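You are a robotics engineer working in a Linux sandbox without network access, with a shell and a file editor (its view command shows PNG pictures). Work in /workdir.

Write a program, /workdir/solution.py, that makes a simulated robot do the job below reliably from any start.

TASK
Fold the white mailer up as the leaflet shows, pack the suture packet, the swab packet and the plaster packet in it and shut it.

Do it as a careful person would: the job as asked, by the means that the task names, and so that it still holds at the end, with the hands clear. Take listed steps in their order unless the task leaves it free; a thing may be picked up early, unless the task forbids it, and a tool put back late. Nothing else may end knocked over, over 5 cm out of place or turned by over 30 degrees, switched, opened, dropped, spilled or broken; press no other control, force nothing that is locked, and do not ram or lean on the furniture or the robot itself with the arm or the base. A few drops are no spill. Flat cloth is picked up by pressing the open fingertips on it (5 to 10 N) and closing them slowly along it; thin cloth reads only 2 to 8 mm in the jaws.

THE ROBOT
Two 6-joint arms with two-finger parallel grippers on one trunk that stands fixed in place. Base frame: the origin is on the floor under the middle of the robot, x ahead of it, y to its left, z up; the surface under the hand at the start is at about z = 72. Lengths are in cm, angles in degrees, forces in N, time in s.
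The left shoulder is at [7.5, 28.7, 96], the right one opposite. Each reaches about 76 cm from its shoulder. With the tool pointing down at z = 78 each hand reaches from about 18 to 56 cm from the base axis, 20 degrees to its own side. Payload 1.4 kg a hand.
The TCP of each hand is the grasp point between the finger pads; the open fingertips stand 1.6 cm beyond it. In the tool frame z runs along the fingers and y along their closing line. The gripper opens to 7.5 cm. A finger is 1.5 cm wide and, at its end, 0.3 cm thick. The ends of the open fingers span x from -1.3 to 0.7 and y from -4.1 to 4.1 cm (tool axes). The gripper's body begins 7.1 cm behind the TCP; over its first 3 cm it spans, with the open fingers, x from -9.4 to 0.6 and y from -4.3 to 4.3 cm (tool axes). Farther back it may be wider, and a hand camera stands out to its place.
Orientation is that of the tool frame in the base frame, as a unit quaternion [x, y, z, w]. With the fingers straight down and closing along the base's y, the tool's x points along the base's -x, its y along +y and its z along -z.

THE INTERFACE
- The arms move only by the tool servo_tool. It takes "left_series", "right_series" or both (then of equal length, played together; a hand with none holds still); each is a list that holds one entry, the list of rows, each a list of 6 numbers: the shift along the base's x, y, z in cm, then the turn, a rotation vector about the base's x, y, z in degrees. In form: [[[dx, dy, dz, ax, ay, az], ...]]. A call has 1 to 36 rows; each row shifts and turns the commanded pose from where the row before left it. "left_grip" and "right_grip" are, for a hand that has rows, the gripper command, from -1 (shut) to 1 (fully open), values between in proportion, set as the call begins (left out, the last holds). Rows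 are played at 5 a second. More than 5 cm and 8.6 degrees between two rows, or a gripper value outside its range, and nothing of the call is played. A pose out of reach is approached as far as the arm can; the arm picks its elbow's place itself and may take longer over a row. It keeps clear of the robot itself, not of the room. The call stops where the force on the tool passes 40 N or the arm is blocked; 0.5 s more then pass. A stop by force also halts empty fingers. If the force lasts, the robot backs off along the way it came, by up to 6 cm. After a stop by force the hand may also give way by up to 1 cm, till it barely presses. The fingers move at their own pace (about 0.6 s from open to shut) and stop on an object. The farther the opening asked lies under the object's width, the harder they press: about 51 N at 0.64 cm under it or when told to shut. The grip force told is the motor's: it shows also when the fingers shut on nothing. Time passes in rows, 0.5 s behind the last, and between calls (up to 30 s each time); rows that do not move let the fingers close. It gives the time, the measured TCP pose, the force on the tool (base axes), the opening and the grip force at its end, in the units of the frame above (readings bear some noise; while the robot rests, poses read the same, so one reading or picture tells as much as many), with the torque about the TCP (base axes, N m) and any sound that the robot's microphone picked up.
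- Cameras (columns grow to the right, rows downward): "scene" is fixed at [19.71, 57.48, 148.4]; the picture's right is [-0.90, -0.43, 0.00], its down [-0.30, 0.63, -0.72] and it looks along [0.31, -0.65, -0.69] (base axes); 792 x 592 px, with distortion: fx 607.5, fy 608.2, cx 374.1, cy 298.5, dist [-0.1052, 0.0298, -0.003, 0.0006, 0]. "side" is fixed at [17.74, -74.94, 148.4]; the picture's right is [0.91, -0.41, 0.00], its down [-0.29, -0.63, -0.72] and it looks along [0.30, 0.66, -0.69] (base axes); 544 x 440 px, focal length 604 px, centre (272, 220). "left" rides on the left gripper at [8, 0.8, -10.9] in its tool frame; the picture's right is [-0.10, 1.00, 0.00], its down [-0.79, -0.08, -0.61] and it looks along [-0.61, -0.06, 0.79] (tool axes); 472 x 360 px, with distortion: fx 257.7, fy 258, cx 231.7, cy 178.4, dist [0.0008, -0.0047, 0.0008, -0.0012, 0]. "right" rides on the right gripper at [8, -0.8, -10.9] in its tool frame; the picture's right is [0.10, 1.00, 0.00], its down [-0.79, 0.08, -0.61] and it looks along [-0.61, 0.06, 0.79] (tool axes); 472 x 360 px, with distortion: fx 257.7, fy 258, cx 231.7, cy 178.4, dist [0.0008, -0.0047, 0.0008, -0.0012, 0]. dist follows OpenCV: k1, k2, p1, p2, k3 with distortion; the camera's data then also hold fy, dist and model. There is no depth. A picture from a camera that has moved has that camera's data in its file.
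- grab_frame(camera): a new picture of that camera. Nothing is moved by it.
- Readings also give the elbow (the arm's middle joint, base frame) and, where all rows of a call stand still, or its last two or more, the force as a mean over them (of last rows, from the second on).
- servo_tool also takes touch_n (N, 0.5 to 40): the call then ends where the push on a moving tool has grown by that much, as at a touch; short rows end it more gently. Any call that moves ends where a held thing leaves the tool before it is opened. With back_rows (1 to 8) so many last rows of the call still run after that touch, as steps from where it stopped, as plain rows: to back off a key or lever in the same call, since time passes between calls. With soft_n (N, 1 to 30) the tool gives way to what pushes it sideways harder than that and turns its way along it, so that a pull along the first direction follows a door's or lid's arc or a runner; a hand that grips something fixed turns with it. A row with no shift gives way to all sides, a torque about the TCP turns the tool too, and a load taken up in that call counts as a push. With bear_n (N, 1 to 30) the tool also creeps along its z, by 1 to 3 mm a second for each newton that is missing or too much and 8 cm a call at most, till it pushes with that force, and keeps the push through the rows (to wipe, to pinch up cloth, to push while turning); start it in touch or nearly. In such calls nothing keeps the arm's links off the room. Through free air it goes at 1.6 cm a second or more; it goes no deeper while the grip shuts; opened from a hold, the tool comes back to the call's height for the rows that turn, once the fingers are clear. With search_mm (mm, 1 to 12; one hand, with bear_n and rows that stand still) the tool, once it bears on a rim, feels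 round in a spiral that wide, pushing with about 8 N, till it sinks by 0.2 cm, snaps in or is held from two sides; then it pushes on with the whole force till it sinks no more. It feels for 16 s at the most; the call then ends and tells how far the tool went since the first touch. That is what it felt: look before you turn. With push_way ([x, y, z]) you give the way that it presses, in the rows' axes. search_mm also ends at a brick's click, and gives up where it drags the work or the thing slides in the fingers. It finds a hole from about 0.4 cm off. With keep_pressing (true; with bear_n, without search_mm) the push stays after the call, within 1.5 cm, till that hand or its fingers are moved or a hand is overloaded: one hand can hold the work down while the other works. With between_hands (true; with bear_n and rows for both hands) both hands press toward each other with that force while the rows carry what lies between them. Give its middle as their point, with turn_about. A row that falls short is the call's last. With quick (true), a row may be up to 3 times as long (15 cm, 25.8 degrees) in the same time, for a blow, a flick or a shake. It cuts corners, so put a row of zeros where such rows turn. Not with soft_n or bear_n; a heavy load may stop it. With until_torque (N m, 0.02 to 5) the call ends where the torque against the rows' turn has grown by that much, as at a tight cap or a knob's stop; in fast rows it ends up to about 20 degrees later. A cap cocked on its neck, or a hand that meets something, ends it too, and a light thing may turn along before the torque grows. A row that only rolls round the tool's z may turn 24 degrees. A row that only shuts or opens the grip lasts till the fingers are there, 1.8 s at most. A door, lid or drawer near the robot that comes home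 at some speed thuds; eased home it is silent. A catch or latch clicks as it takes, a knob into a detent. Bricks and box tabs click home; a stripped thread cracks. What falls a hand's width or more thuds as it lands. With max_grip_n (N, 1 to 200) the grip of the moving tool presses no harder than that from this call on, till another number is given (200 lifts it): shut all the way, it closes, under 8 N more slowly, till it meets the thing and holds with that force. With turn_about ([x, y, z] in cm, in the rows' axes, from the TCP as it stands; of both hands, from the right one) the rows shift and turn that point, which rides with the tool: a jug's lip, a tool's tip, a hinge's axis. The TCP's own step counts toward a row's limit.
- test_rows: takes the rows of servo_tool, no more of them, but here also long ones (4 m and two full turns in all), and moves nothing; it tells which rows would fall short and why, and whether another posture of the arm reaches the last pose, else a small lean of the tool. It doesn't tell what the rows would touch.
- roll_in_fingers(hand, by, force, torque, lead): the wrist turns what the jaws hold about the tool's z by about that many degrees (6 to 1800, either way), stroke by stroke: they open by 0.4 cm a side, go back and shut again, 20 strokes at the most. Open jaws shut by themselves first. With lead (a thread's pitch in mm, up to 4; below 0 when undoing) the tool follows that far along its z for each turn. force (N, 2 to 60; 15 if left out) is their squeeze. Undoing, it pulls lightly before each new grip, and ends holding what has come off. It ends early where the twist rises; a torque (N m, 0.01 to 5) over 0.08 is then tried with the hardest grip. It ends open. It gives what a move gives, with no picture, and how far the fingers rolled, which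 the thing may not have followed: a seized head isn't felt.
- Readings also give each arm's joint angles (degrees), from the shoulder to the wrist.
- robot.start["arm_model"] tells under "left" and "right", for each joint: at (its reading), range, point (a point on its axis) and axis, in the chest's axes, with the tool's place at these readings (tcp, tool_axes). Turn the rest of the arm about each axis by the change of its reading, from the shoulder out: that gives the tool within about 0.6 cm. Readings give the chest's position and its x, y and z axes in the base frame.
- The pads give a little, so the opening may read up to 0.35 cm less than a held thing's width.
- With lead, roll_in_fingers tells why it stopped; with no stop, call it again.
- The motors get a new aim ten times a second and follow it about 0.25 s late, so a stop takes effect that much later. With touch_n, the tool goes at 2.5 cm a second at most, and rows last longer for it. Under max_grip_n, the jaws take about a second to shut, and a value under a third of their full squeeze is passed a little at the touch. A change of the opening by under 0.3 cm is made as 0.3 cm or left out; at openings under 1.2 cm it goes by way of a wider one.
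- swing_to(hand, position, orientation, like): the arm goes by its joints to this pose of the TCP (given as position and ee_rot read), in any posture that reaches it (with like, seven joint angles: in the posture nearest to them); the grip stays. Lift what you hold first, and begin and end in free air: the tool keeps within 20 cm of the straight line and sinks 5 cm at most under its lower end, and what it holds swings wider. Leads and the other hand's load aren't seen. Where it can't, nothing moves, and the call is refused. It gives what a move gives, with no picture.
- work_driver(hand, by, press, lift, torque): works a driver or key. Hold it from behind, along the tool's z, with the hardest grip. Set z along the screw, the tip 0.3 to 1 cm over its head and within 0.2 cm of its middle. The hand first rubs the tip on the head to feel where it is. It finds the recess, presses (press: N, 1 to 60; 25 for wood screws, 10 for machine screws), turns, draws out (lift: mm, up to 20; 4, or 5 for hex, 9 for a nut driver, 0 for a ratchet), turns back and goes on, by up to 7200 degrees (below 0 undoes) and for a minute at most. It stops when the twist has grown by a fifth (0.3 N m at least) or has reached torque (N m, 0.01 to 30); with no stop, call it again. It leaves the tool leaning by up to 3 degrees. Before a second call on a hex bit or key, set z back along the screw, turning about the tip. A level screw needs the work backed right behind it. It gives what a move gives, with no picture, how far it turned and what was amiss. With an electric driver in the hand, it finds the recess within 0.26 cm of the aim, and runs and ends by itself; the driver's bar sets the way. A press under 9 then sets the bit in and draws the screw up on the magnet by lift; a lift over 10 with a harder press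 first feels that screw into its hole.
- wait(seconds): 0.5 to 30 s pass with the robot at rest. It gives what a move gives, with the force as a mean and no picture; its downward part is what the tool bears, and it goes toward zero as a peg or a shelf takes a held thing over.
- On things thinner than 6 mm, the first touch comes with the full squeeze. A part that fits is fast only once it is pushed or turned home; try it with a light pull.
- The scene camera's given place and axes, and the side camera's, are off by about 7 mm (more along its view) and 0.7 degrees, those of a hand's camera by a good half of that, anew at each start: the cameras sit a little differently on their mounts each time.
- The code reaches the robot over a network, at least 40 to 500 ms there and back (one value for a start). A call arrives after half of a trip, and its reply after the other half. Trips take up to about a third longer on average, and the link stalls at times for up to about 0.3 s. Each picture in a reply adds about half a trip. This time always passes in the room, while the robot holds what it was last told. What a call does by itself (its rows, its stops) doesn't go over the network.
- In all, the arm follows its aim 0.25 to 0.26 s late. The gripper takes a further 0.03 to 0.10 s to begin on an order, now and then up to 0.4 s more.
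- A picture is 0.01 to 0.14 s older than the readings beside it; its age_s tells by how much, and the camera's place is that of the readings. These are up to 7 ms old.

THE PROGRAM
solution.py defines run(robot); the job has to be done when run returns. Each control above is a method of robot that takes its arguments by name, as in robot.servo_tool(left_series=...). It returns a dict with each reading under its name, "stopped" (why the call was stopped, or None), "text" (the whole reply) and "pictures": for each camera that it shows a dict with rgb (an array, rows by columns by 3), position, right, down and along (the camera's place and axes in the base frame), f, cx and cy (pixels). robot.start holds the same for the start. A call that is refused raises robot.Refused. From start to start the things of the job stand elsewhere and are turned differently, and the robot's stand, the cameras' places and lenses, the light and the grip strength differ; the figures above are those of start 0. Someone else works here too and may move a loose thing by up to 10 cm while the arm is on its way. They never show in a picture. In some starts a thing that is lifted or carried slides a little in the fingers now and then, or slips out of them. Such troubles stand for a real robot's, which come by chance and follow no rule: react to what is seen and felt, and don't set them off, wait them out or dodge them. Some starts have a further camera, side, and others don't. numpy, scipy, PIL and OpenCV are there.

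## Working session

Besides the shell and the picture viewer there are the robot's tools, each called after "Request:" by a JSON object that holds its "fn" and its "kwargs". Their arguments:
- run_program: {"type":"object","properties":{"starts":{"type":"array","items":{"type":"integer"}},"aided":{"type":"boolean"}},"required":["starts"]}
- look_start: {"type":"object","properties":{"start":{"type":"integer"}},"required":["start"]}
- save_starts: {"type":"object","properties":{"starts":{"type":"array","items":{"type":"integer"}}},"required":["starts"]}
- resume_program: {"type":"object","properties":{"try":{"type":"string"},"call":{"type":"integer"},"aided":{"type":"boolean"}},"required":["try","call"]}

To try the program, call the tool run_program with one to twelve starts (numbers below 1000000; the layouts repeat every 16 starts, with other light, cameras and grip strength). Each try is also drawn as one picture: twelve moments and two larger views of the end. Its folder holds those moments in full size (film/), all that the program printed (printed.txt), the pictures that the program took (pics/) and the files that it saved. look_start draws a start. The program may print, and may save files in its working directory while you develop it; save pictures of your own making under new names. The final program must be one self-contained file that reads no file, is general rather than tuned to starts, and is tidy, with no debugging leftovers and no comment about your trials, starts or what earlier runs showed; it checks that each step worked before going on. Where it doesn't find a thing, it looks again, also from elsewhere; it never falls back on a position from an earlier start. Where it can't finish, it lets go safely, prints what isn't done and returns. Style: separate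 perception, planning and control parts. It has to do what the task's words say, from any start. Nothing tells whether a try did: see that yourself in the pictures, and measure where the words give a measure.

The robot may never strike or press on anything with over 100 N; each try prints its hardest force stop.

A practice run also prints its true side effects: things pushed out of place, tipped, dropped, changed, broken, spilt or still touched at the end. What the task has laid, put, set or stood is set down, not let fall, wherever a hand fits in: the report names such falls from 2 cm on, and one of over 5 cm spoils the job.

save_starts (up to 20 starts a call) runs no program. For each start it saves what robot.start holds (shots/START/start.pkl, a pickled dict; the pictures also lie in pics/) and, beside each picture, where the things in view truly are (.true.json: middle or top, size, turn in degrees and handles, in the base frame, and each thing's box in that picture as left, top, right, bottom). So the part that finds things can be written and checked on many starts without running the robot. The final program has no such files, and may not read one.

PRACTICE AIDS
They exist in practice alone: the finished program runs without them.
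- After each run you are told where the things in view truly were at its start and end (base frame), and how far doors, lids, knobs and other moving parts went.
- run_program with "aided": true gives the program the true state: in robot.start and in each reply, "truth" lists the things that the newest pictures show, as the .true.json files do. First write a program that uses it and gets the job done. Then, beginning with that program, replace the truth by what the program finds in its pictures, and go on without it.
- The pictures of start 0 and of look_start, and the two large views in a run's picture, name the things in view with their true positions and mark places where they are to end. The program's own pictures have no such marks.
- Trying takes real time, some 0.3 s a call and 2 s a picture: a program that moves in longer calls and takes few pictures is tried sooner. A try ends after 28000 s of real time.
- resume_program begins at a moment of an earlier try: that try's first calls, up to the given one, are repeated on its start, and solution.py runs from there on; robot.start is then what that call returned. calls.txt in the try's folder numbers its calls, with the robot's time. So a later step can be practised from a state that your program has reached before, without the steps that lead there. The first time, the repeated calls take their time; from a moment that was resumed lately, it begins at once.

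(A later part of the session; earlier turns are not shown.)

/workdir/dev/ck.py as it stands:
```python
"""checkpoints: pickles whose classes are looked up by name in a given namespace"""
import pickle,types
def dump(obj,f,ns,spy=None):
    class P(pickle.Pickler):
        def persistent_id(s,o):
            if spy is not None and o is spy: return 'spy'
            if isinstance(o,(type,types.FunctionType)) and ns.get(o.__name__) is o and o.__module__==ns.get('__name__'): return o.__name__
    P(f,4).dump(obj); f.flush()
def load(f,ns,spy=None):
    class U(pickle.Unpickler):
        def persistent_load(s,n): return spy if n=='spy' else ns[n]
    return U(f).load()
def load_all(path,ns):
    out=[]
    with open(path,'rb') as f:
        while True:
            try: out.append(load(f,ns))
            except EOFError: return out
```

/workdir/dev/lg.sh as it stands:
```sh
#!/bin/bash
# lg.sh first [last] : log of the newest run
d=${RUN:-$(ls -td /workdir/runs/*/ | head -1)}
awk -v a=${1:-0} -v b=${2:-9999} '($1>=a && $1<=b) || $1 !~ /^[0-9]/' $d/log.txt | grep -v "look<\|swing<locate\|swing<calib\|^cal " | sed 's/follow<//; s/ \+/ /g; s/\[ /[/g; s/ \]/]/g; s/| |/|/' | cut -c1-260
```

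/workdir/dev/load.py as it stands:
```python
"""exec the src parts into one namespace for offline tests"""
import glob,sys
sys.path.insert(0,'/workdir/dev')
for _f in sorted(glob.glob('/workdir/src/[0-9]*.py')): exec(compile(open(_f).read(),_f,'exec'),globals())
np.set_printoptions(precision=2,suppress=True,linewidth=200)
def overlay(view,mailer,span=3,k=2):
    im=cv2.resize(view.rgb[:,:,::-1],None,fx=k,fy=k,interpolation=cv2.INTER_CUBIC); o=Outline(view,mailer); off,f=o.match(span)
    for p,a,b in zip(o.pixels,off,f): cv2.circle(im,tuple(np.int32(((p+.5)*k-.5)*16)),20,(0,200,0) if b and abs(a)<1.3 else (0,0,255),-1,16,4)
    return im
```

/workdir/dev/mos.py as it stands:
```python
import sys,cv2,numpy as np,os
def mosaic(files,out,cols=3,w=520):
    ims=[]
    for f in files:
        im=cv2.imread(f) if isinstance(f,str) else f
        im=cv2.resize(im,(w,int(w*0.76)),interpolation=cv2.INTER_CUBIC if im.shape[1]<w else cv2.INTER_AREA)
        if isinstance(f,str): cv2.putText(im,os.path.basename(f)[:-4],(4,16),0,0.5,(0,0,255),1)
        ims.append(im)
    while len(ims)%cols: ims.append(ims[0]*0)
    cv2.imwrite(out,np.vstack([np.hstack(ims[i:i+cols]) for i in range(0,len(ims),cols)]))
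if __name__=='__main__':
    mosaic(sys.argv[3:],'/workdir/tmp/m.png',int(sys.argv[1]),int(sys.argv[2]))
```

View /workdir/runs/047_start3/film.png

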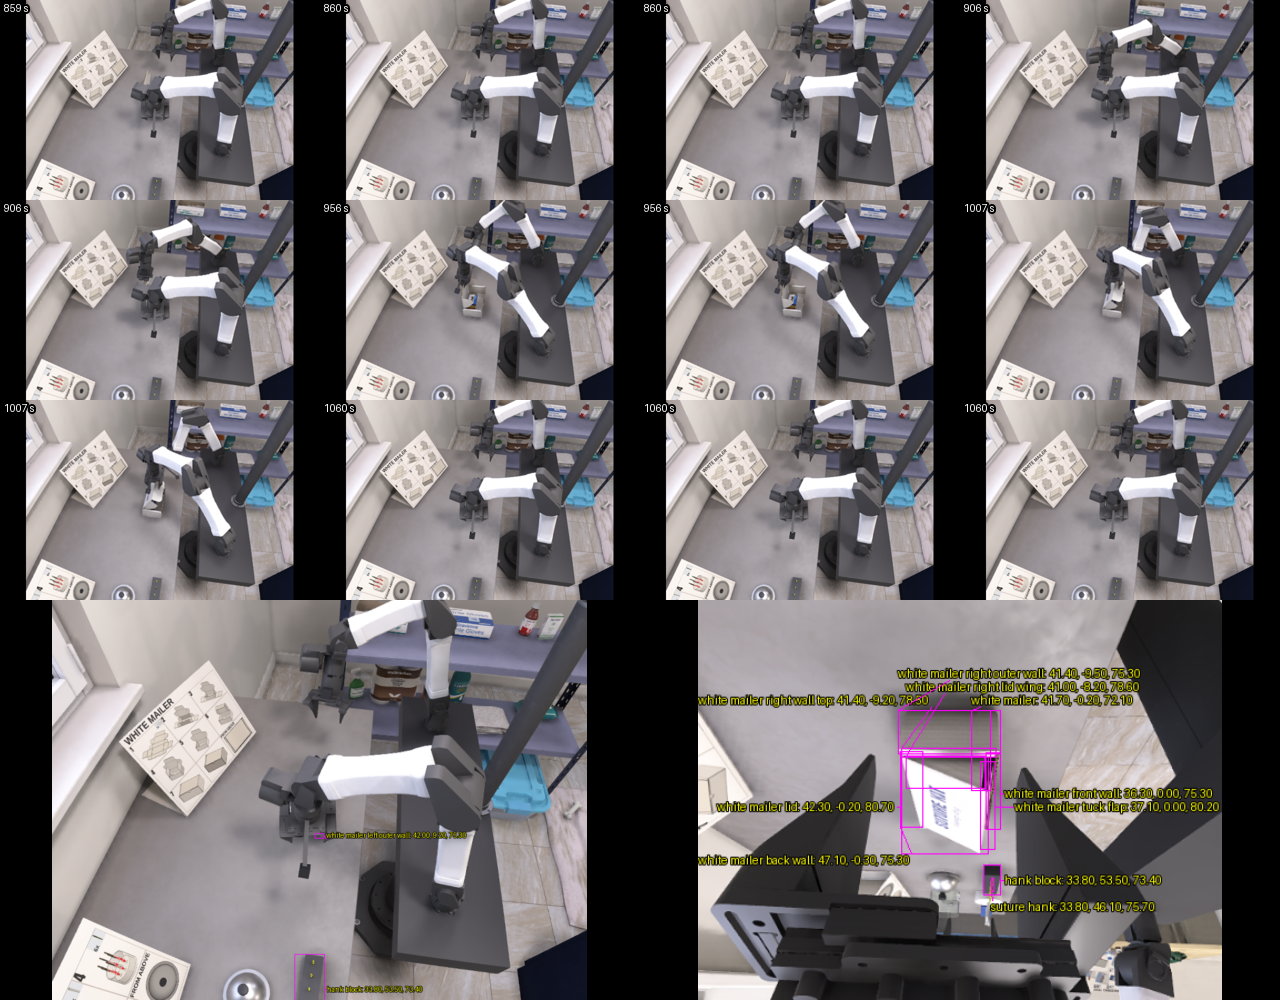

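```bash
cd /workdir; cat runs/047_start3/printed.txt | tail; RUN=runs/047_start3 dev/lg.sh 378 430 | cut -c1-260; ls runs/047_start3/pics
```

```text
378 t960 swing<stand_by box 41.9 -0.5 0 T3 | r [-2.6 21.2 18.1] F[-4 0 0] op7.5
379 t962 swing<stand_by box 41.9 -0.5 0 T3 | r [-2.9 21.2 17.9] F[-3 0 0] op7.5
380 MARK 
381 t966 swing<pin_side_wall box 41.9 -0.5 0 T3 | r [1.3 15.4 11.] F[-1 0 -2] op1.2
382 t968 approach box 41.9 -0.5 0 T3 | r [0.8 10. 7.1] F[1 -2 -2] op1.2
383 t971 pin_side_wall box 42.2 -0.3 0 | lid=-1 | r [0.1 9.3 6.7] F[7 -11 -24] op1.3 g5
383 MARK 
385 t978 bend_tuck_flap box 42.3 -0.1 -1 | lid=2 tuck=80 | l [4.1 1.9 17.] F[0 1 0] op0.2 g52
386 t981 bend_tuck_flap box 42.3 -0.1 -1 | tuck=54 | l [4.6 1.9 17.5] F[0 -1 -1] op0.2 g52
387 t984 bend_tuck_flap box 42.3 -0.1 0 | lid=38 tuck=26 | l [-2.4 2. 14.9] F[-1 0 -6] op0.2 g52
388 t986 let_go_of_lid box 42.3 -0.1 0 | lid=15 tuck=42 | l [1.4 1.9 16.9] F[-1 0 2] op0.2 g52
389 t988 grip<let_go_of_lid box 42.3 -0.1 0 | l [1.5 1.9 17.2] F[0 0 2] op4.0
390 t990 let_go_of_lid box 42.3 -0.1 0 | l [-4.2 1.6 21.5] F[-3 2 1] op4.0
391 t994 swing<let_go_of_lid box 42.3 -0.1 0 | l [-2.9 15.7 24.3] F[4 -1 2] op4.0
392 t996 swing<stand_by box 42.3 -0.1 0 | l [-2.9 20.9 18.2] F[-5 1 -1] op7.5
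393 t997 swing<stand_by box 42.3 -0.1 0 | l [-2.9 20.8 18.1] F[-3 1 -1] op7.5
394 MARK 
395 t1000 swing<shut_lid box 42.3 -0.1 0 | l [1.7 10.6 21.8] F[5 -2 3] op4.6
396 t1003 approach box 42.3 -0.1 0 | l [-0.3 -1.2 21.4] F[4 -4 1] op4.6
397 t1007 shut_lid box 42.3 -0.1 0 | lid=28 tuck=83 | l [-2.4 -0.7 14.8] F[5 -2 -4] op4.6 g1
398 t1008 shut_lid box 42.3 -0.1 0 | tuck=108 | l [-1.8 -0.7 13.7] F[2 2 -6] op4.6 g2
399 t1010 shut_lid box 42.3 -0.1 0 | lid=43 tuck=116 | l [-3. -0.6 11.5] F[-2 4 -5] op4.6 g2
400 t1012 shut_lid box 42.9 0.1 -4 | lid=50 tuck=122 | l [-3.4 -0.6 9.7] F[-1 2 -2] op4.6 g2
401 t1014 shut_lid box 42.9 0.1 -4 | lid=44 tuck=130 | l [-2.8 -0.8 8.7] F[-2 1 -2] op4.6
402 t1015 shut_lid box 42.9 0.1 -4 | lid=48 | l [-3. -0.8 7.6] F[-2 1 -2] op4.6 g1
403 t1017 shut_lid box 42.9 0.1 -4 | lid=55 | l [-3.1 -0.9 6.7] F[-1 0 -2] op4.6 g2
404 t1021 shut_lid box 42.7 0.1 -3 | lid=33 tuck=127 | l [2.1 -0.9 10.4] F[2 -4 -8] op5.3 g6
405 t1024 let_go_of_side_wall box 42.6 0.1 -3 | lid=59 tuck=118 | r [3.7 17.1 11.6] F[0 1 2] op2.0
406 t1028 swing<stand_by box 42.6 0.1 -3 | r [-1.9 21.3 18.1] F[1 -1 2] op7.5
407 t1030 shut_lid box 42.5 0.0 -2 | lid=70 tuck=113 | l [0.3 -0.6 8.] F[4 -3 -16] op5.4 g10
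408 t1033 shut_lid box 41.7 -0.2 -2 | lid=63 tuck=106 | l [-0.4 -0.7 16.5] F[0 1 3] op5.5
409 t1036 swing<stand_by box 41.7 -0.2 -2 | l [-3.1 21.1 18.1] F[-4 1 -1] op7.5
410 t1038 swing<stand_by box 41.7 -0.2 -2 | l [-3.2 21. 17.9] F[-4 1 0] op7.5 | r [-1.4 20.9 18.2] F[-1 0 2] op7.5
412 MARK 
413 t1059 wait<<module> box 41.7 -0.2 -2 | 
402_scene.json
402_scene.png
415_left.json
415_left.png
423_left.json
423_left.png
424_right.json
424_right.png
438_right.json
438_right.png
442_right.json
442_right.png
452_left.json
452_left.png
470_left.json
470_left.png
471_right.json
471_right.png
473_right.json
473_right.png
474_scene.json
474_scene.png
```

```bash
cd /workdir && ls runs/047_start3/film; grep -n "" runs/047_start3/log.txt | sed -n '1,5p' | cut -c1-400; grep -E "^(39[5-9]|40[0-8]) " runs/047_start3/log.txt | cut -c1-700; cat dev/hooks.py
```

```text
00_859s.png
01_860s.png
02_860s.png
03_906s.png
04_906s.png
05_956s.png
06_956s.png
07_1007s.png
08_1007s.png
09_1060s.png
10_1060s.png
11_1060s.png
1:347 t864 swing<hold_lid box 41.8 -0.5 0 | front=89 back=89 Lfe=90 Lbe=90 Lout=90 Ltop=82 Lin=97 Rfe=90 Rbe=90 Rout=90 Rtop=81 Rin=98 | r [ 5.5  2.  25.4] F[-1 -1 -2] op5.1
2:348 t866 follow<approach box 41.8 -0.5 0 |  | r [ 5.6  2.  25.1] F[ 1 -1 -2] op5.1
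3:349 t868 follow<hold_lid box 41.8 -0.5 0 |  | r [ 5.8  1.9 17.6] F[1 0 0] op5.1
4:350 t872 grip<hold_lid box 41.8 -0.5 0 |  | r [ 5.7  2.  17.5] F[ 1 -1 -2] op0.2 g52
5:351 t873 follow<hold_lid box 41.8 -0.5 0 |  | r [ 5.7  2.  17.5] F[ 4 -3 -6] op0.2 g52
395 t1000 swing<shut_lid box 42.3 -0.1 0 |  | l [ 1.7 10.6 21.8] F[ 5 -2  3] op4.6
396 t1003 follow<approach box 42.3 -0.1 0 |  | l [-0.3 -1.2 21.4] F[ 4 -4  1] op4.6
397 t1007 follow<shut_lid box 42.3 -0.1 0 | lid=28 tuck=83 | l [-2.4 -0.7 14.8] F[ 5 -2 -4] op4.6 g1
398 t1008 follow<shut_lid box 42.3 -0.1 0 | tuck=108 | l [-1.8 -0.7 13.7] F[ 2  2 -6] op4.6 g2
399 t1010 follow<shut_lid box 42.3 -0.1 0 | lid=43 tuck=116 | l [-3.  -0.6 11.5] F[-2  4 -5] op4.6 g2
400 t1012 follow<shut_lid box 42.9 0.1 -4 | lid=50 tuck=122 | l [-3.4 -0.6  9.7] F[-1  2 -2] op4.6 g2
401 t1014 follow<shut_lid box 42.9 0.1 -4 | lid=44 tuck=130 | l [-2.8 -0.8  8.7] F[-2  1 -2] op4.6
402 t1015 follow<shut_lid box 42.9 0.1 -4 | lid=48 | l [-3.  -0.8  7.6] F[-2  1 -2] op4.6 g1
403 t1017 follow<shut_lid box 42.9 0.1 -4 | lid=55 | l [-3.1 -0.9  6.7] F[-1  0 -2] op4.6 g2
404 t1021 follow<shut_lid box 42.7 0.1 -3 | lid=33 tuck=127 | l [ 2.1 -0.9 10.4] F[ 2 -4 -8] op5.3 g6
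405 t1024 follow<let_go_of_side_wall box 42.6 0.1 -3 | lid=59 tuck=118 | r [ 3.7 17.1 11.6] F[0 1 2] op2.0
406 t1028 swing<stand_by box 42.6 0.1 -3 |  | r [-1.9 21.3 18.1] F[ 1 -1  2] op7.5
407 t1030 follow<shut_lid box 42.5 0.0 -2 | lid=70 tuck=113 | l [ 0.3 -0.6  8. ] F[  4  -3 -16] op5.4 g10
408 t1033 follow<shut_lid box 41.7 -0.2 -2 | lid=63 tuck=106 | l [-0.4 -0.7 16.5] F[0 1 3] op5.5

# ---------------------------------------------------------------- development hooks
import sys,os,inspect,copy; sys.path.insert(0,'/workdir/dev')
import ck
np.set_printoptions(precision=1,suppress=True,linewidth=200)
def short(n): return n.replace('white mailer ','').replace('right ','R').replace('left ','L').replace(' wall','').replace('wall ','').replace('front ear','fe').replace('back ear','be').replace('lid wing','wing').replace(' flap','').replace('outer','out').replace('inner','in')
_rtj=Hand.command_for
def _spy_rtj(self,q,at=TIP,push=np.zeros(3)): self.at=at; return _rtj(self,q,at,push)
Hand.command_for=_spy_rtj
_look=Crew.look
def _spy_look(self,camera):
    v=_look(self,camera); s=self.robot
    if isinstance(s,Spy):
        w=copy.copy(v); w.rgb=cv2.imencode('.png',np.ascontiguousarray(v.rgb))[1]; w.grey=w.blocked=None
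        ck.dump((s.n,camera,w,s.true_mailer() if s.truth else None,s.job.mailer,{k:t for k,t in s.truth.items() if 'packet' in k}),s.views,globals())
    return v
Crew.look=_spy_look
class Spy:
    def __init__(s,robot):
        s.robot=robot; s.Refused=robot.Refused; s.start=robot.start; s.n=0; s.log=open('log.txt','w'); s.views=open('views.pkl','wb'); s.truth={}; s.shown={}; s.job=None
        s.resumed=robot.start.get('t',1)>0; s.note(s.start)
        if s.resumed:
            run,n=open('/workdir/dev/resume.txt').read().split(); s.n=int(n)
            s.old,s.truth,s.start,s.extra=ck.load(open(f'/workdir/runs/{run}/ck_{n}.pkl','rb'),globals(),s)
    def mark(s,label='',extra=None):
        ck.dump((s.job,s.truth,dict(s.start,pictures={}),extra),open(f'ck_{s.n}.pkl','wb'),globals(),s); s.say(s.n,'MARK',label)
    def note(s,r):
        for t in r.get('truth') or []: s.truth[t['name']]=t
    def true_mailer(s):
        m=s.truth['white mailer']; f=dict(s.job.mailer.folds) if s.job.mailer else dict.fromkeys(CREASES,0.)
        f.update({n:s.truth['white mailer '+n]['now'] for n in CREASES if 'white mailer '+n in s.truth})
        return Mailer(*m['centre'][:2],wrapped(m['yaw']+90),f)
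    def say(s,*a): print(*a,file=s.log,flush=True)
    def __getattr__(s,name):
        def call(**a):
            s.n+=1; r=getattr(s.robot,name)(**a); s.note(r); who=[f.function for f in inspect.stack(0)[1:7] if f.function not in('play','take','<listcomp>','run','_spy_look')][:2]; txt=''
            if 'white mailer' in s.truth:
                m=s.true_mailer(); ch={n:v for n,v in m.folds.items() if abs(v-s.shown.get(n,0))>2}; s.shown.update(ch); tilt=s.truth['white mailer']['tilt']
                txt=f"box {m.x:.1f} {m.y:.1f} {m.yaw:.0f}{' T%d'%tilt if tilt>1 else ''} | "+' '.join(f'{short(n)}={v:.0f}' for n,v in ch.items())
            else: m=s.job.mailer
            for side,h in s.job.crew.hands.items():
                if h.name+'_series' in a and m:
                    h.read(r); P=Place(m,side)
                    at=getattr(h,'at',TIP); at=at if abs(at[1])<.01 else np.array([at[0],np.sign(at[1])*h.opening/2,at[2]])
                    txt+=f" | {h.name[0]} {P.local(h.point(at))} F{np.round(P.axes.T@-h.force).astype(int)} op{h.opening:.1f}"+(f" g{h.squeeze:.0f}" if h.squeeze>1 and h.opening>.05 else '')
            s.say(f"{s.n} t{r.get('t',0):.0f} {'<'.join(who)}",txt,*[f'{k}:{v}' for k,v in r.items() if not k.startswith(('left_','right_','chest','left joints','right joints','stopped in')) and k not in('text','t','truth','pictures','taken') and v]); return r
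        return call
def dev_job(robot):
    spy=Spy(robot); job=spy.job=Job(spy)
    if spy.resumed:
        crew=job.crew; job.__dict__.update(spy.old.__dict__); crew.__dict__.update(job.crew.__dict__); job.crew=crew
    return spy,job
```

```bash
cd /workdir && cat tmp/s4.py; cat dev/sim.py
```

```text
import sys; sys.path.insert(0,'/workdir/dev')
from sim import *
def one(seed,mu,scale,card,verbose=False,pin=True,lid=0,tuck=0):
    sim,job=make(Mailer(41,0,0,folds(front=89,back=90,fe=90,be=90,inn=90,top=90,out=90,wing=93,tuck=tuck,lid=lid)),verbose=False,noise=.15,seed=seed,mu=mu,card=card)
    sim.check=verbose; sim.My*=scale; sim.m.body_mass[sim.m.body('floor').id]+=.03
    for n in('front wall','back wall'): sim.My[CREASES.index(n)]*=20
    job.stand_by(1,-1)
    job.hold_lid(1); job.locate(); job.pin_side_wall(-1)
    job.locate(); n=sim.n; take=job.crew.take; L=[]
    def lg(r):
        m=sim.mailer(); t=f"{'' if abs(m.x-41)<.5 else '%.0f'%m.x}{'' if abs(m.yaw)<3 else 'Y%.0f'%m.yaw}{'T%d'%sim.tilt if sim.tilt>3 else ''}:{m.folds['lid']:.0f}/{m.folds['tuck flap']:.0f}"
        if not L or L[-1]!=t: L.append(t)
        if verbose and sim.guard: L.append(str(sim.guard))
        return take(r)
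    job.crew.take=lg
    try: job.bend_tuck_flap(1); job.locate(); L.append('|'); job.shut_lid(1)
    except Trouble as e: L.append(str(e))
    print(seed,mu,scale,card,'max%d'%sim.top[CREASES.index('tuck flap')],*L[1:])
    if verbose: sim.strip(n+3,n+23,k=8,eye=(-38,38,14),at=(0,0,10))
CASES=((0,1,1.2,.6),(1,1,1.7,.45),(2,.7,1,.8),(3,.7,1.5,.45),(4,1.2,.7,.8),(5,1.2,1.4,.6))
if __name__=='__main__':
  for c in CASES: one(*c)
  for c in CASES: one(c[0]+10,*c[1:])
"""Own MuJoCo stand-in of robot + mailer, for designing moves. Sim(start, mailer) acts as `robot`."""
import mujoco, pickle, copy
from load import *
import geo
from scipy.spatial.transform import Rotation as Rot
ST=pickle.load(open('/workdir/shots/10/start.pkl','rb'))
def f(v): return ' '.join(f'{x:.5f}' for x in np.ravel(v))
def short(n): return n.replace('white mailer ','').replace('right ','R').replace('left ','L').replace(' wall','').replace('wall ','').replace('front ear','fe').replace('back ear','be').replace('lid wing','wing').replace(' flap','').replace('outer','out').replace('inner','in')
def clen(n): return {'front':18.2,'back':18.2,'lid':16.7,'tuck':15.8,'fe':5.5,'be':5.5,'out':10.8,'top':10.3,'in':10.3,'wing':9.5}[short(n).lstrip('LR')]
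PACK={'suture':(9.5,4.8),'swab':(7,5.4),'plaster':(8.5,4.2)}
class Sim:
    class Refused(Exception): pass
    def __init__(s,mailer,q0=None,packets={},mu=1.3,lag=.5,card=.45):
        s.arm={h:Arm(ST,g) for h,g in(('left',1),('right',-1))}; A='';B='';ACT='';EQ=''; s.verts={}
        def mesh(name,v,extra):
            nonlocal A
            A+=f'<mesh name="{name}" vertex="{f(v/100)}"/>'; s.verts[name]=v
            return f'<geom name="{name}" type="mesh" mesh="{name}" {extra}/>'
        for h,a in s.arm.items():
            P=geo.arm_parts(geo.KIN[h],h,a.home,0); on={1:['upper'],2:['fore','elbow'],3:['j4','l4','j5'],4:[],5:['plate','motor','crank','bar','cam']}
            ex=f'contype="2" conaffinity="0" priority="1" mass="0.001" condim="3" friction="{mu}"'
            for i in range(6):
                B+=f'<body name="{h}{i}" gravcomp="1"><inertial pos="{f(a.points[i]/100)}" mass=".05" diaginertia=".001 .001 .001"/><joint name="{h}{i}" pos="{f(a.points[i]/100)}" axis="{f(a.axes[i])}" armature="{STIFFNESS[i]*.002}" damping="{STIFFNESS[i]*.08}" frictionloss="{STIFFNESS[i]*np.radians(FRICTION_LAG[i])*lag}" solreffriction=".004 1" solimpfriction=".99 .999 .001"/>'
                for k in on.get(i,[]): B+=mesh(f'{h[0]}.{k}',P[k],ex)
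                ACT+=f'<position name="{h}{i}" joint="{h}{i}" kp="{STIFFNESS[i]}"/>'
            for sg,n in((1,'fa'),(-1,'fb')):
                B+=f'<body name="{h}{n}" gravcomp="1"><inertial pos="{f(a.tcp/100)}" mass=".03" diaginertia="1e-5 1e-5 1e-5"/><joint name="{h}{n}" type="slide" axis="{f(sg*a.tool[:,1])}" range="0 .0375" armature=".3" damping="20"/>'+''.join(mesh(f'{h[0]}.{n}{j}',P[f'{n}{j}'],ex) for j in range(4))+'</body>'
            B+='</body>'*6; ACT+=f'<position name="{h}g" joint="{h}fa" kp="16000" kv="100" forcerange="-100 100"/>'; EQ+=f'<joint joint1="{h}fa" joint2="{h}fb" solref=".004 1" solimp=".99 .999 .001"/>'
        def panel(n):
            p=PANELS[n]; o=p.outline
            x=f'<body name="{short(n)}">'+('<freejoint name="box"/>' if n=='floor' else f'<joint name="{short(n)}" pos="{f([p.crease[0]/100,p.crease[1]/100,.0015])}" axis="{f([*p.axis,0])}" range="-40 172" armature="2e-5" damping="{clen(n)*3e-4}" stiffness=".5" frictionloss=".001" solreffriction=".004 1" solimpfriction=".99 .999 .001"/>')
            ex=f'contype="1" conaffinity="3" density="150" friction="{card}" condim="3"'
            if short(n) in('Lin','Rin'): o=o-[0,.08]*np.sign(o)*(np.abs(o)>20)
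            if len(o)==4 and 'inner' not in n:
                lo,hi=o.min(0),o.max(0); s.verts[short(n)]=np.array([[*a,z] for a in o for z in(0,.3)])
                x+=f'<geom name="{short(n)}" type="box" pos="{f([*(lo+hi)/200,.0015])}" size="{f([*(hi-lo)/200,.0015])}" {ex}/>'
            else: x+=mesh(short(n),np.array([[*a,z] for a in o for z in(0,.3)]),ex)
            return x+''.join(panel(c) for c in CREASES if PANELS[c].parent==n)+'</body>'
        B+=panel('floor')
        for n,(x,y,yaw) in packets.items():
            L,W=PACK[n]; s.verts[n]=geo.boxv([-L/2,L/2],[-W/2,W/2],[-.8,.8]); B+=f'<body name="{n}" pos="{x/100} {y/100} .728" euler="0 0 {yaw}"><freejoint/><geom name="{n}" type="box" size="{L/200} {W/200} .008" mass=".015" contype="1" conaffinity="3" friction=".5"/></body>'
        s.m=m=mujoco.MjModel.from_xml_string(f'<mujoco><option timestep=".002" integrator="implicitfast" cone="elliptic" impratio="20"/><default><geom solref=".004 1" solimp=".97 .999 .0005"/></default><asset>{A}</asset><worldbody><geom name="table" type="plane" pos="0 0 .72" size="2 2 .1" contype="1" conaffinity="3" friction=".45"/>{B}</worldbody><actuator>{ACT}</actuator><equality>{EQ}</equality></mujoco>')
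        s.d=d=mujoco.MjData(m); adr=lambda n:m.joint(n).qposadr[0]
        s.ja={h:[adr(f'{h}{i}') for i in range(6)] for h in s.arm}; s.ca=np.array([adr(short(n)) for n in CREASES]); s.cj=np.array([m.joint(short(n)).id for n in CREASES]); s.ba=adr('box')
        s.My=np.array([clen(n)*.007 for n in CREASES]); s.rest=np.array([mailer.folds[n] for n in CREASES],float); s.top=s.rest/.56+10; s.locked=set()
        d.qpos[s.ca]=np.radians(s.rest); d.qpos[s.ba:s.ba+7]=[*mailer.origin/100,cosd(mailer.yaw/2),0,0,sind(mailer.yaw/2)]
        s.q={};s.cmd={};s.g={};s.gt={}
        for h,g in(('left',1),('right',-1)):
            w=parked(g); a=s.arm[h]; s.q[h]=a.solve(w.point,w.turn,np.array(ST[h+'_joint angles'])[JOINTS],TIP,a.limits); s.cmd[h]=a.pose(s.q[h]); s.g[h]=s.gt[h]=7.5
            d.qpos[s.ja[h]]=np.radians(s.q[h]-a.home); d.qpos[adr(h+'fa')]=d.qpos[adr(h+'fb')]=.0375
        for side in(1,-1):
            if mailer.folds[part(side,'wall top')]==90: s.locked.add(side)
        s.n=0; s.film=[]; s.touch={}; s.guard=[]; s.tick(); s.start=dict(ST,**s.reply())
    def mailer(s):
        p=s.d.qpos[s.ba:s.ba+7]; R=Rot.from_quat(p[[4,5,6,3]]).as_matrix(); s.tilt=np.degrees(np.arccos(min(1,R[2,2])))
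        return Mailer(p[0]*100,p[1]*100,np.degrees(np.arctan2(R[1,0],R[0,0])),dict(zip(CREASES,np.degrees(s.d.qpos[s.ca]))))
    def tick(s):
        m,d=s.m,s.d; th=np.degrees(d.qpos[s.ca]); s.rest+=np.maximum(th-s.top,0)*.56; s.top=np.maximum(s.top,th)
        k=s.My*np.interp(s.top,(12,28),(s.unbroken,1))/np.radians(np.maximum(s.top-s.rest,10)); rest=s.rest.copy(); m.dof_frictionloss[m.jnt_dofadr[s.cj]]=s.My*.12
        for side in(1,-1):
            i=[CREASES.index(part(side,n)) for n in('outer wall','wall top','inner wall')]
            if side not in s.locked and abs(th[i[0]]-90)<7 and abs(th[i].sum()-270)<6: s.locked.add(side); s.sound='click'
            if side in s.locked: k[i]=3; rest[i]=90
        m.jnt_stiffness[s.cj]=k; m.qpos_spring[s.ca]=np.radians(rest)
        for h,a in s.arm.items():
            i=m.actuator(h+'0').id; d.ctrl[i:i+6]=np.radians(s.q[h]-a.home); s.g[h]+=np.clip(s.gt[h]-s.g[h],-.2,.2); d.ctrl[i+6]=s.g[h]/200-(.003 if s.g[h]<.01 else 0)
        mujoco.mj_step(m,d,10)
    def note(s):
        m,d=s.m,s.d; F=np.zeros(6); tot={}
        for i,c in enumerate(d.contact):
            a,b=sorted(m.geom(g).name for g in c.geom); 
            if '.' in b: a,b=b,a
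            if '.' in a or s.all and 'table' not in(a,b):
                mujoco.mj_contactForce(m,d,i,F); tot[a+'>'+b]=tot.get(a+'>'+b,0)+np.linalg.norm(F[:3])
        for k,v in tot.items():
            if v>.05: s.touch[k]=max(s.touch.get(k,0),v)
        s.film.append((s.n,d.qpos.copy()))
        if s.watch and len(s.film)%s.every==0:
            M=s.mailer(); t=' '.join(f'{k}:{v:.1f}' for k,v in tot.items() if v>.05 and k[0] in s.who)
            if t: print('    ',s.n,f'{M.x:.1f} {M.yaw:.1f} T{s.tilt:.0f}',' '.join(f'{short(n)}={v:.0f}' for n,v in M.folds.items() if short(n) in s.watch),t)
    unbroken=3; watch=(); every=2; who='l'
    all=False; check=True; avoid=()
    def reply(s,**more):
        r=dict(stopped=None,t=s.d.time,pictures={},**more)
        if getattr(s,'sound',None): r['heard']=s.sound; s.sound=None
        for h,a in s.arm.items():
            q=np.degrees(s.d.qpos[s.ja[h]])+a.home; p,R=a.pose(q)
            r.update({h+'_position':p,h+'_ee_rot':Rot.from_matrix(R).as_quat(),h+'_joint angles':np.insert(q,2,0),h+'_opening':round(s.d.joint(h+'fa').qpos[0]*200,2),h+'_wrist_force':np.zeros(3),h+'_grasp_force':max(0,-s.d.actuator(h+'g').force[0]/2)})
        return r
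    def servo_tool(s,max_grip_n=None,**a):
        s.n+=1; s.touch={}; s.guard=[]; H=[h for h in s.arm if h+'_series' in a]; n=len(a[H[0]+'_series'][0]); worst=[(9,),(9,),(9,)]; more={}
        for h in H:
            if h+'_grip' in a: s.gt[h]=(a[h+'_grip']+1)*3.75
            if max_grip_n: s.m.actuator(h+'g').forcerange=np.array([-2,2])*min(max_grip_n,51)
        for i in range(n):
            q0=dict(s.q); q1=dict(s.q)
            for h in H:
                r=np.array(a[h+'_series'][0][i]); s.cmd[h]=s.cmd[h][0]+r[:3],rotation(r[3:])@s.cmd[h][1]
                q=s.arm[h].solve(*s.cmd[h],s.q[h],np.zeros(3),s.arm[h].limits+[[-2],[2]])
                if q is None: more['out of reach']=1
                else: q1[h]=q
            for t in np.arange(1,11)/10: s.q={h:q0[h]+t*(q1[h]-q0[h]) for h in q0}; s.tick()
            s.note()
            if s.check and (i%3==0 or i==n-1):
                A={h:geo.arm_parts(geo.KIN[h],h,s.q[h],s.g[h]) for h in s.q}
                worst[0]=min(worst[0],geo.nearest(A['left'],A['right'],3),key=lambda x:x[0])
                for h in H: worst[1]=min(worst[1],geo.nearest({k:v for k,v in A[h].items() if k!='upper'},{'beam':geo.BEAM},3),key=lambda x:x[0])
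                if s.avoid:
                    B={n:s.verts[n]@s.d.xmat[s.m.geom(n).bodyid[0]].reshape(3,3).T+s.d.xpos[s.m.geom(n).bodyid[0]]*100 for n in s.avoid}
                    for h in H: worst[2]=min(worst[2],geo.nearest({k:v for k,v in A[h].items() if k!='upper'},B,3),key=lambda x:x[0])
        s.guard=[f'GUARD {w[0]:.1f} {w[1]} {w[2]}' for w in worst if w[0]<2.5]
        for _ in range(25): s.tick()
        s.note(); return s.reply(**more)
    def wait(s,seconds):
        s.n+=1; s.touch={}; s.guard=[]
        for _ in range(int(seconds*50)): s.tick()
        s.note(); return s.reply()
    def picture(s,qpos,eye,at=(0,0,6),f=620,W=400,H=310):
        m=s.m; d=mujoco.MjData(m); d.qpos[:]=qpos; mujoco.mj_kinematics(m,d); parts=[]; c=np.r_[qpos[s.ba:s.ba+2]*100,72]
        for n,v in s.verts.items():
            if n[2:] in('upper','elbow','fore'): continue
            b=m.geom(n).bodyid[0]; col=(200,140,110) if n[:2]=='l.' else (110,180,110) if n[:2]=='r.' else (170,220,255) if n[1:] in('fe','be','wing') else (255,230,200) if n[1:] in('in','top') else (60,60,230) if n in PACK else (250,250,250)
            parts.append((v@d.xmat[b].reshape(3,3).T+d.xpos[b]*100,col))
        return geo.draw(geo.vcam(c+eye,c+at,f,W,H),parts)
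    def strip(s,first=0,last=10**9,k=8,eye=(-42,8,34),cols=4,**kw):
        fr=[x for x in s.film if first<=x[0]<=last]; ims=[]
        for i in np.linspace(0,len(fr)-1,k).astype(int):
            im=s.picture(fr[i][1],np.array(eye),**kw); cv2.putText(im,str(fr[i][0]),(4,16),0,.5,(0,0,255),1); ims.append(im)
        cv2.imwrite('/workdir/tmp/m.png',np.vstack([np.hstack(ims[i:i+cols]) for i in range(0,k,cols)]))
def folds(**k): return {n:k.get(short(n),k.get(short(n).lstrip('LR').replace('in','inn') if short(n)[1:]=='in' else short(n).lstrip('LR'),0.)) for n in CREASES}
def make(mailer,verbose=True,noise=0,seed=0,lag=.5,**kw):
    "a Job on a fresh sim, located by the truth"
    import load
    load.SAG[:]=0; load.FLEX[:]=0; load.BACKLASH[:]=0
    sim=Sim(mailer,lag=1,**kw); job=Job(sim); rng=np.random.default_rng(seed); last={}
    def locate(*a,**k):
        m=sim.mailer(); e=rng.normal(size=3)*noise*[.5,.5,2]; job.mailer=Mailer(m.x+e[0],m.y+e[1],m.yaw+e[2],{n:v+rng.normal()*noise*8 for n,v in m.folds.items()})
    for hand in job.crew.hands.values(): hand.arm.errors[12:15]=rng.normal(size=3)*noise; hand.arm.errors[3:6]=rng.normal(size=3)*noise
    job.locate=locate; locate(); take=job.crew.take
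    def logged(r):
        m=sim.mailer(); ch={n:v for n,v in m.folds.items() if abs(v-last.get(n,mailer.folds[n]))>2}; last.update(ch)
        if verbose and (ch or sim.touch or sim.guard): print(f"{sim.n} t{r['t']:.0f} box {m.x:.1f} {m.y:.1f} {m.yaw:.1f}{' TILT%.0f'%sim.tilt if sim.tilt>2 else ''} |",' '.join(f'{short(n)}={v:.0f}' for n,v in ch.items()),'|',' '.join(f'{k}:{v:.1f}' for k,v in sim.touch.items()),*sim.guard,r.get('heard',''))
        return take(r)
    job.crew.take=logged
    return sim,job

def step(sim,job,label,fn,ok=()):
    "runs fn; prints the state after it, and the hand contacts (max force), those of other parts than fingers marked"
    T={}; G={}; take=job.crew.take; m0=sim.mailer(); top=dict(m0.folds); tilt=[0]; n0=sim.n+1; S=[]
    def logged(r):
        for k,v in sim.touch.items():
            a,b=k.split('>'); k=(a[0] if a[2:4] in('fa','fb') else '!'+a if '.' in a else a)+'>'+b
            if v>T.get(k,(0,))[0]: T[k]=(v,sim.n)
        for g in sim.guard: _,d,*w=g.split(); w='-'.join(w); G[w]=min(G.get(w,(9,)),(float(d),sim.n))
        m=sim.mailer(); tilt[0]=max(tilt[0],sim.tilt); S.extend([r['heard']] if r.get('heard') else []); return take(r)
    job.crew.take=logged; f0=len(sim.film); job.locate()
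    try: fn()
    except Trouble as e: print('  TROUBLE',e)
    job.crew.take=take; m=sim.mailer(); Q=np.degrees([q[sim.ca] for _,q in sim.film[f0:]]).reshape(-1,len(CREASES))
    ch=[f'{short(n)}={m.folds[n]:.0f}({lo:.0f}..{hi:.0f})' for n,lo,hi in zip(CREASES,Q.min(0),Q.max(0)) if hi-lo>6] if len(Q) else []
    print(f"{label} [{n0}-{sim.n}] t{sim.d.time:.0f} box {m.x:.1f} {m.y:.1f} {m.yaw:.0f}{' T%d'%tilt[0] if tilt[0]>2 else ''}",*ch,'|',*[f'{k}:{v:.0f}@{n}' for k,(v,n) in T.items() if k not in ok and v>.3],*[f'G:{k}={d}@{n}' for k,(d,n) in G.items()],*S)
```

```bash
cd /workdir && python3 dev/mos.py 3 520 runs/047_start3/pics/442_right.png runs/047_start3/pics/452_left.png runs/047_start3/film/08_1007s.png
```

```text
(no output)
```

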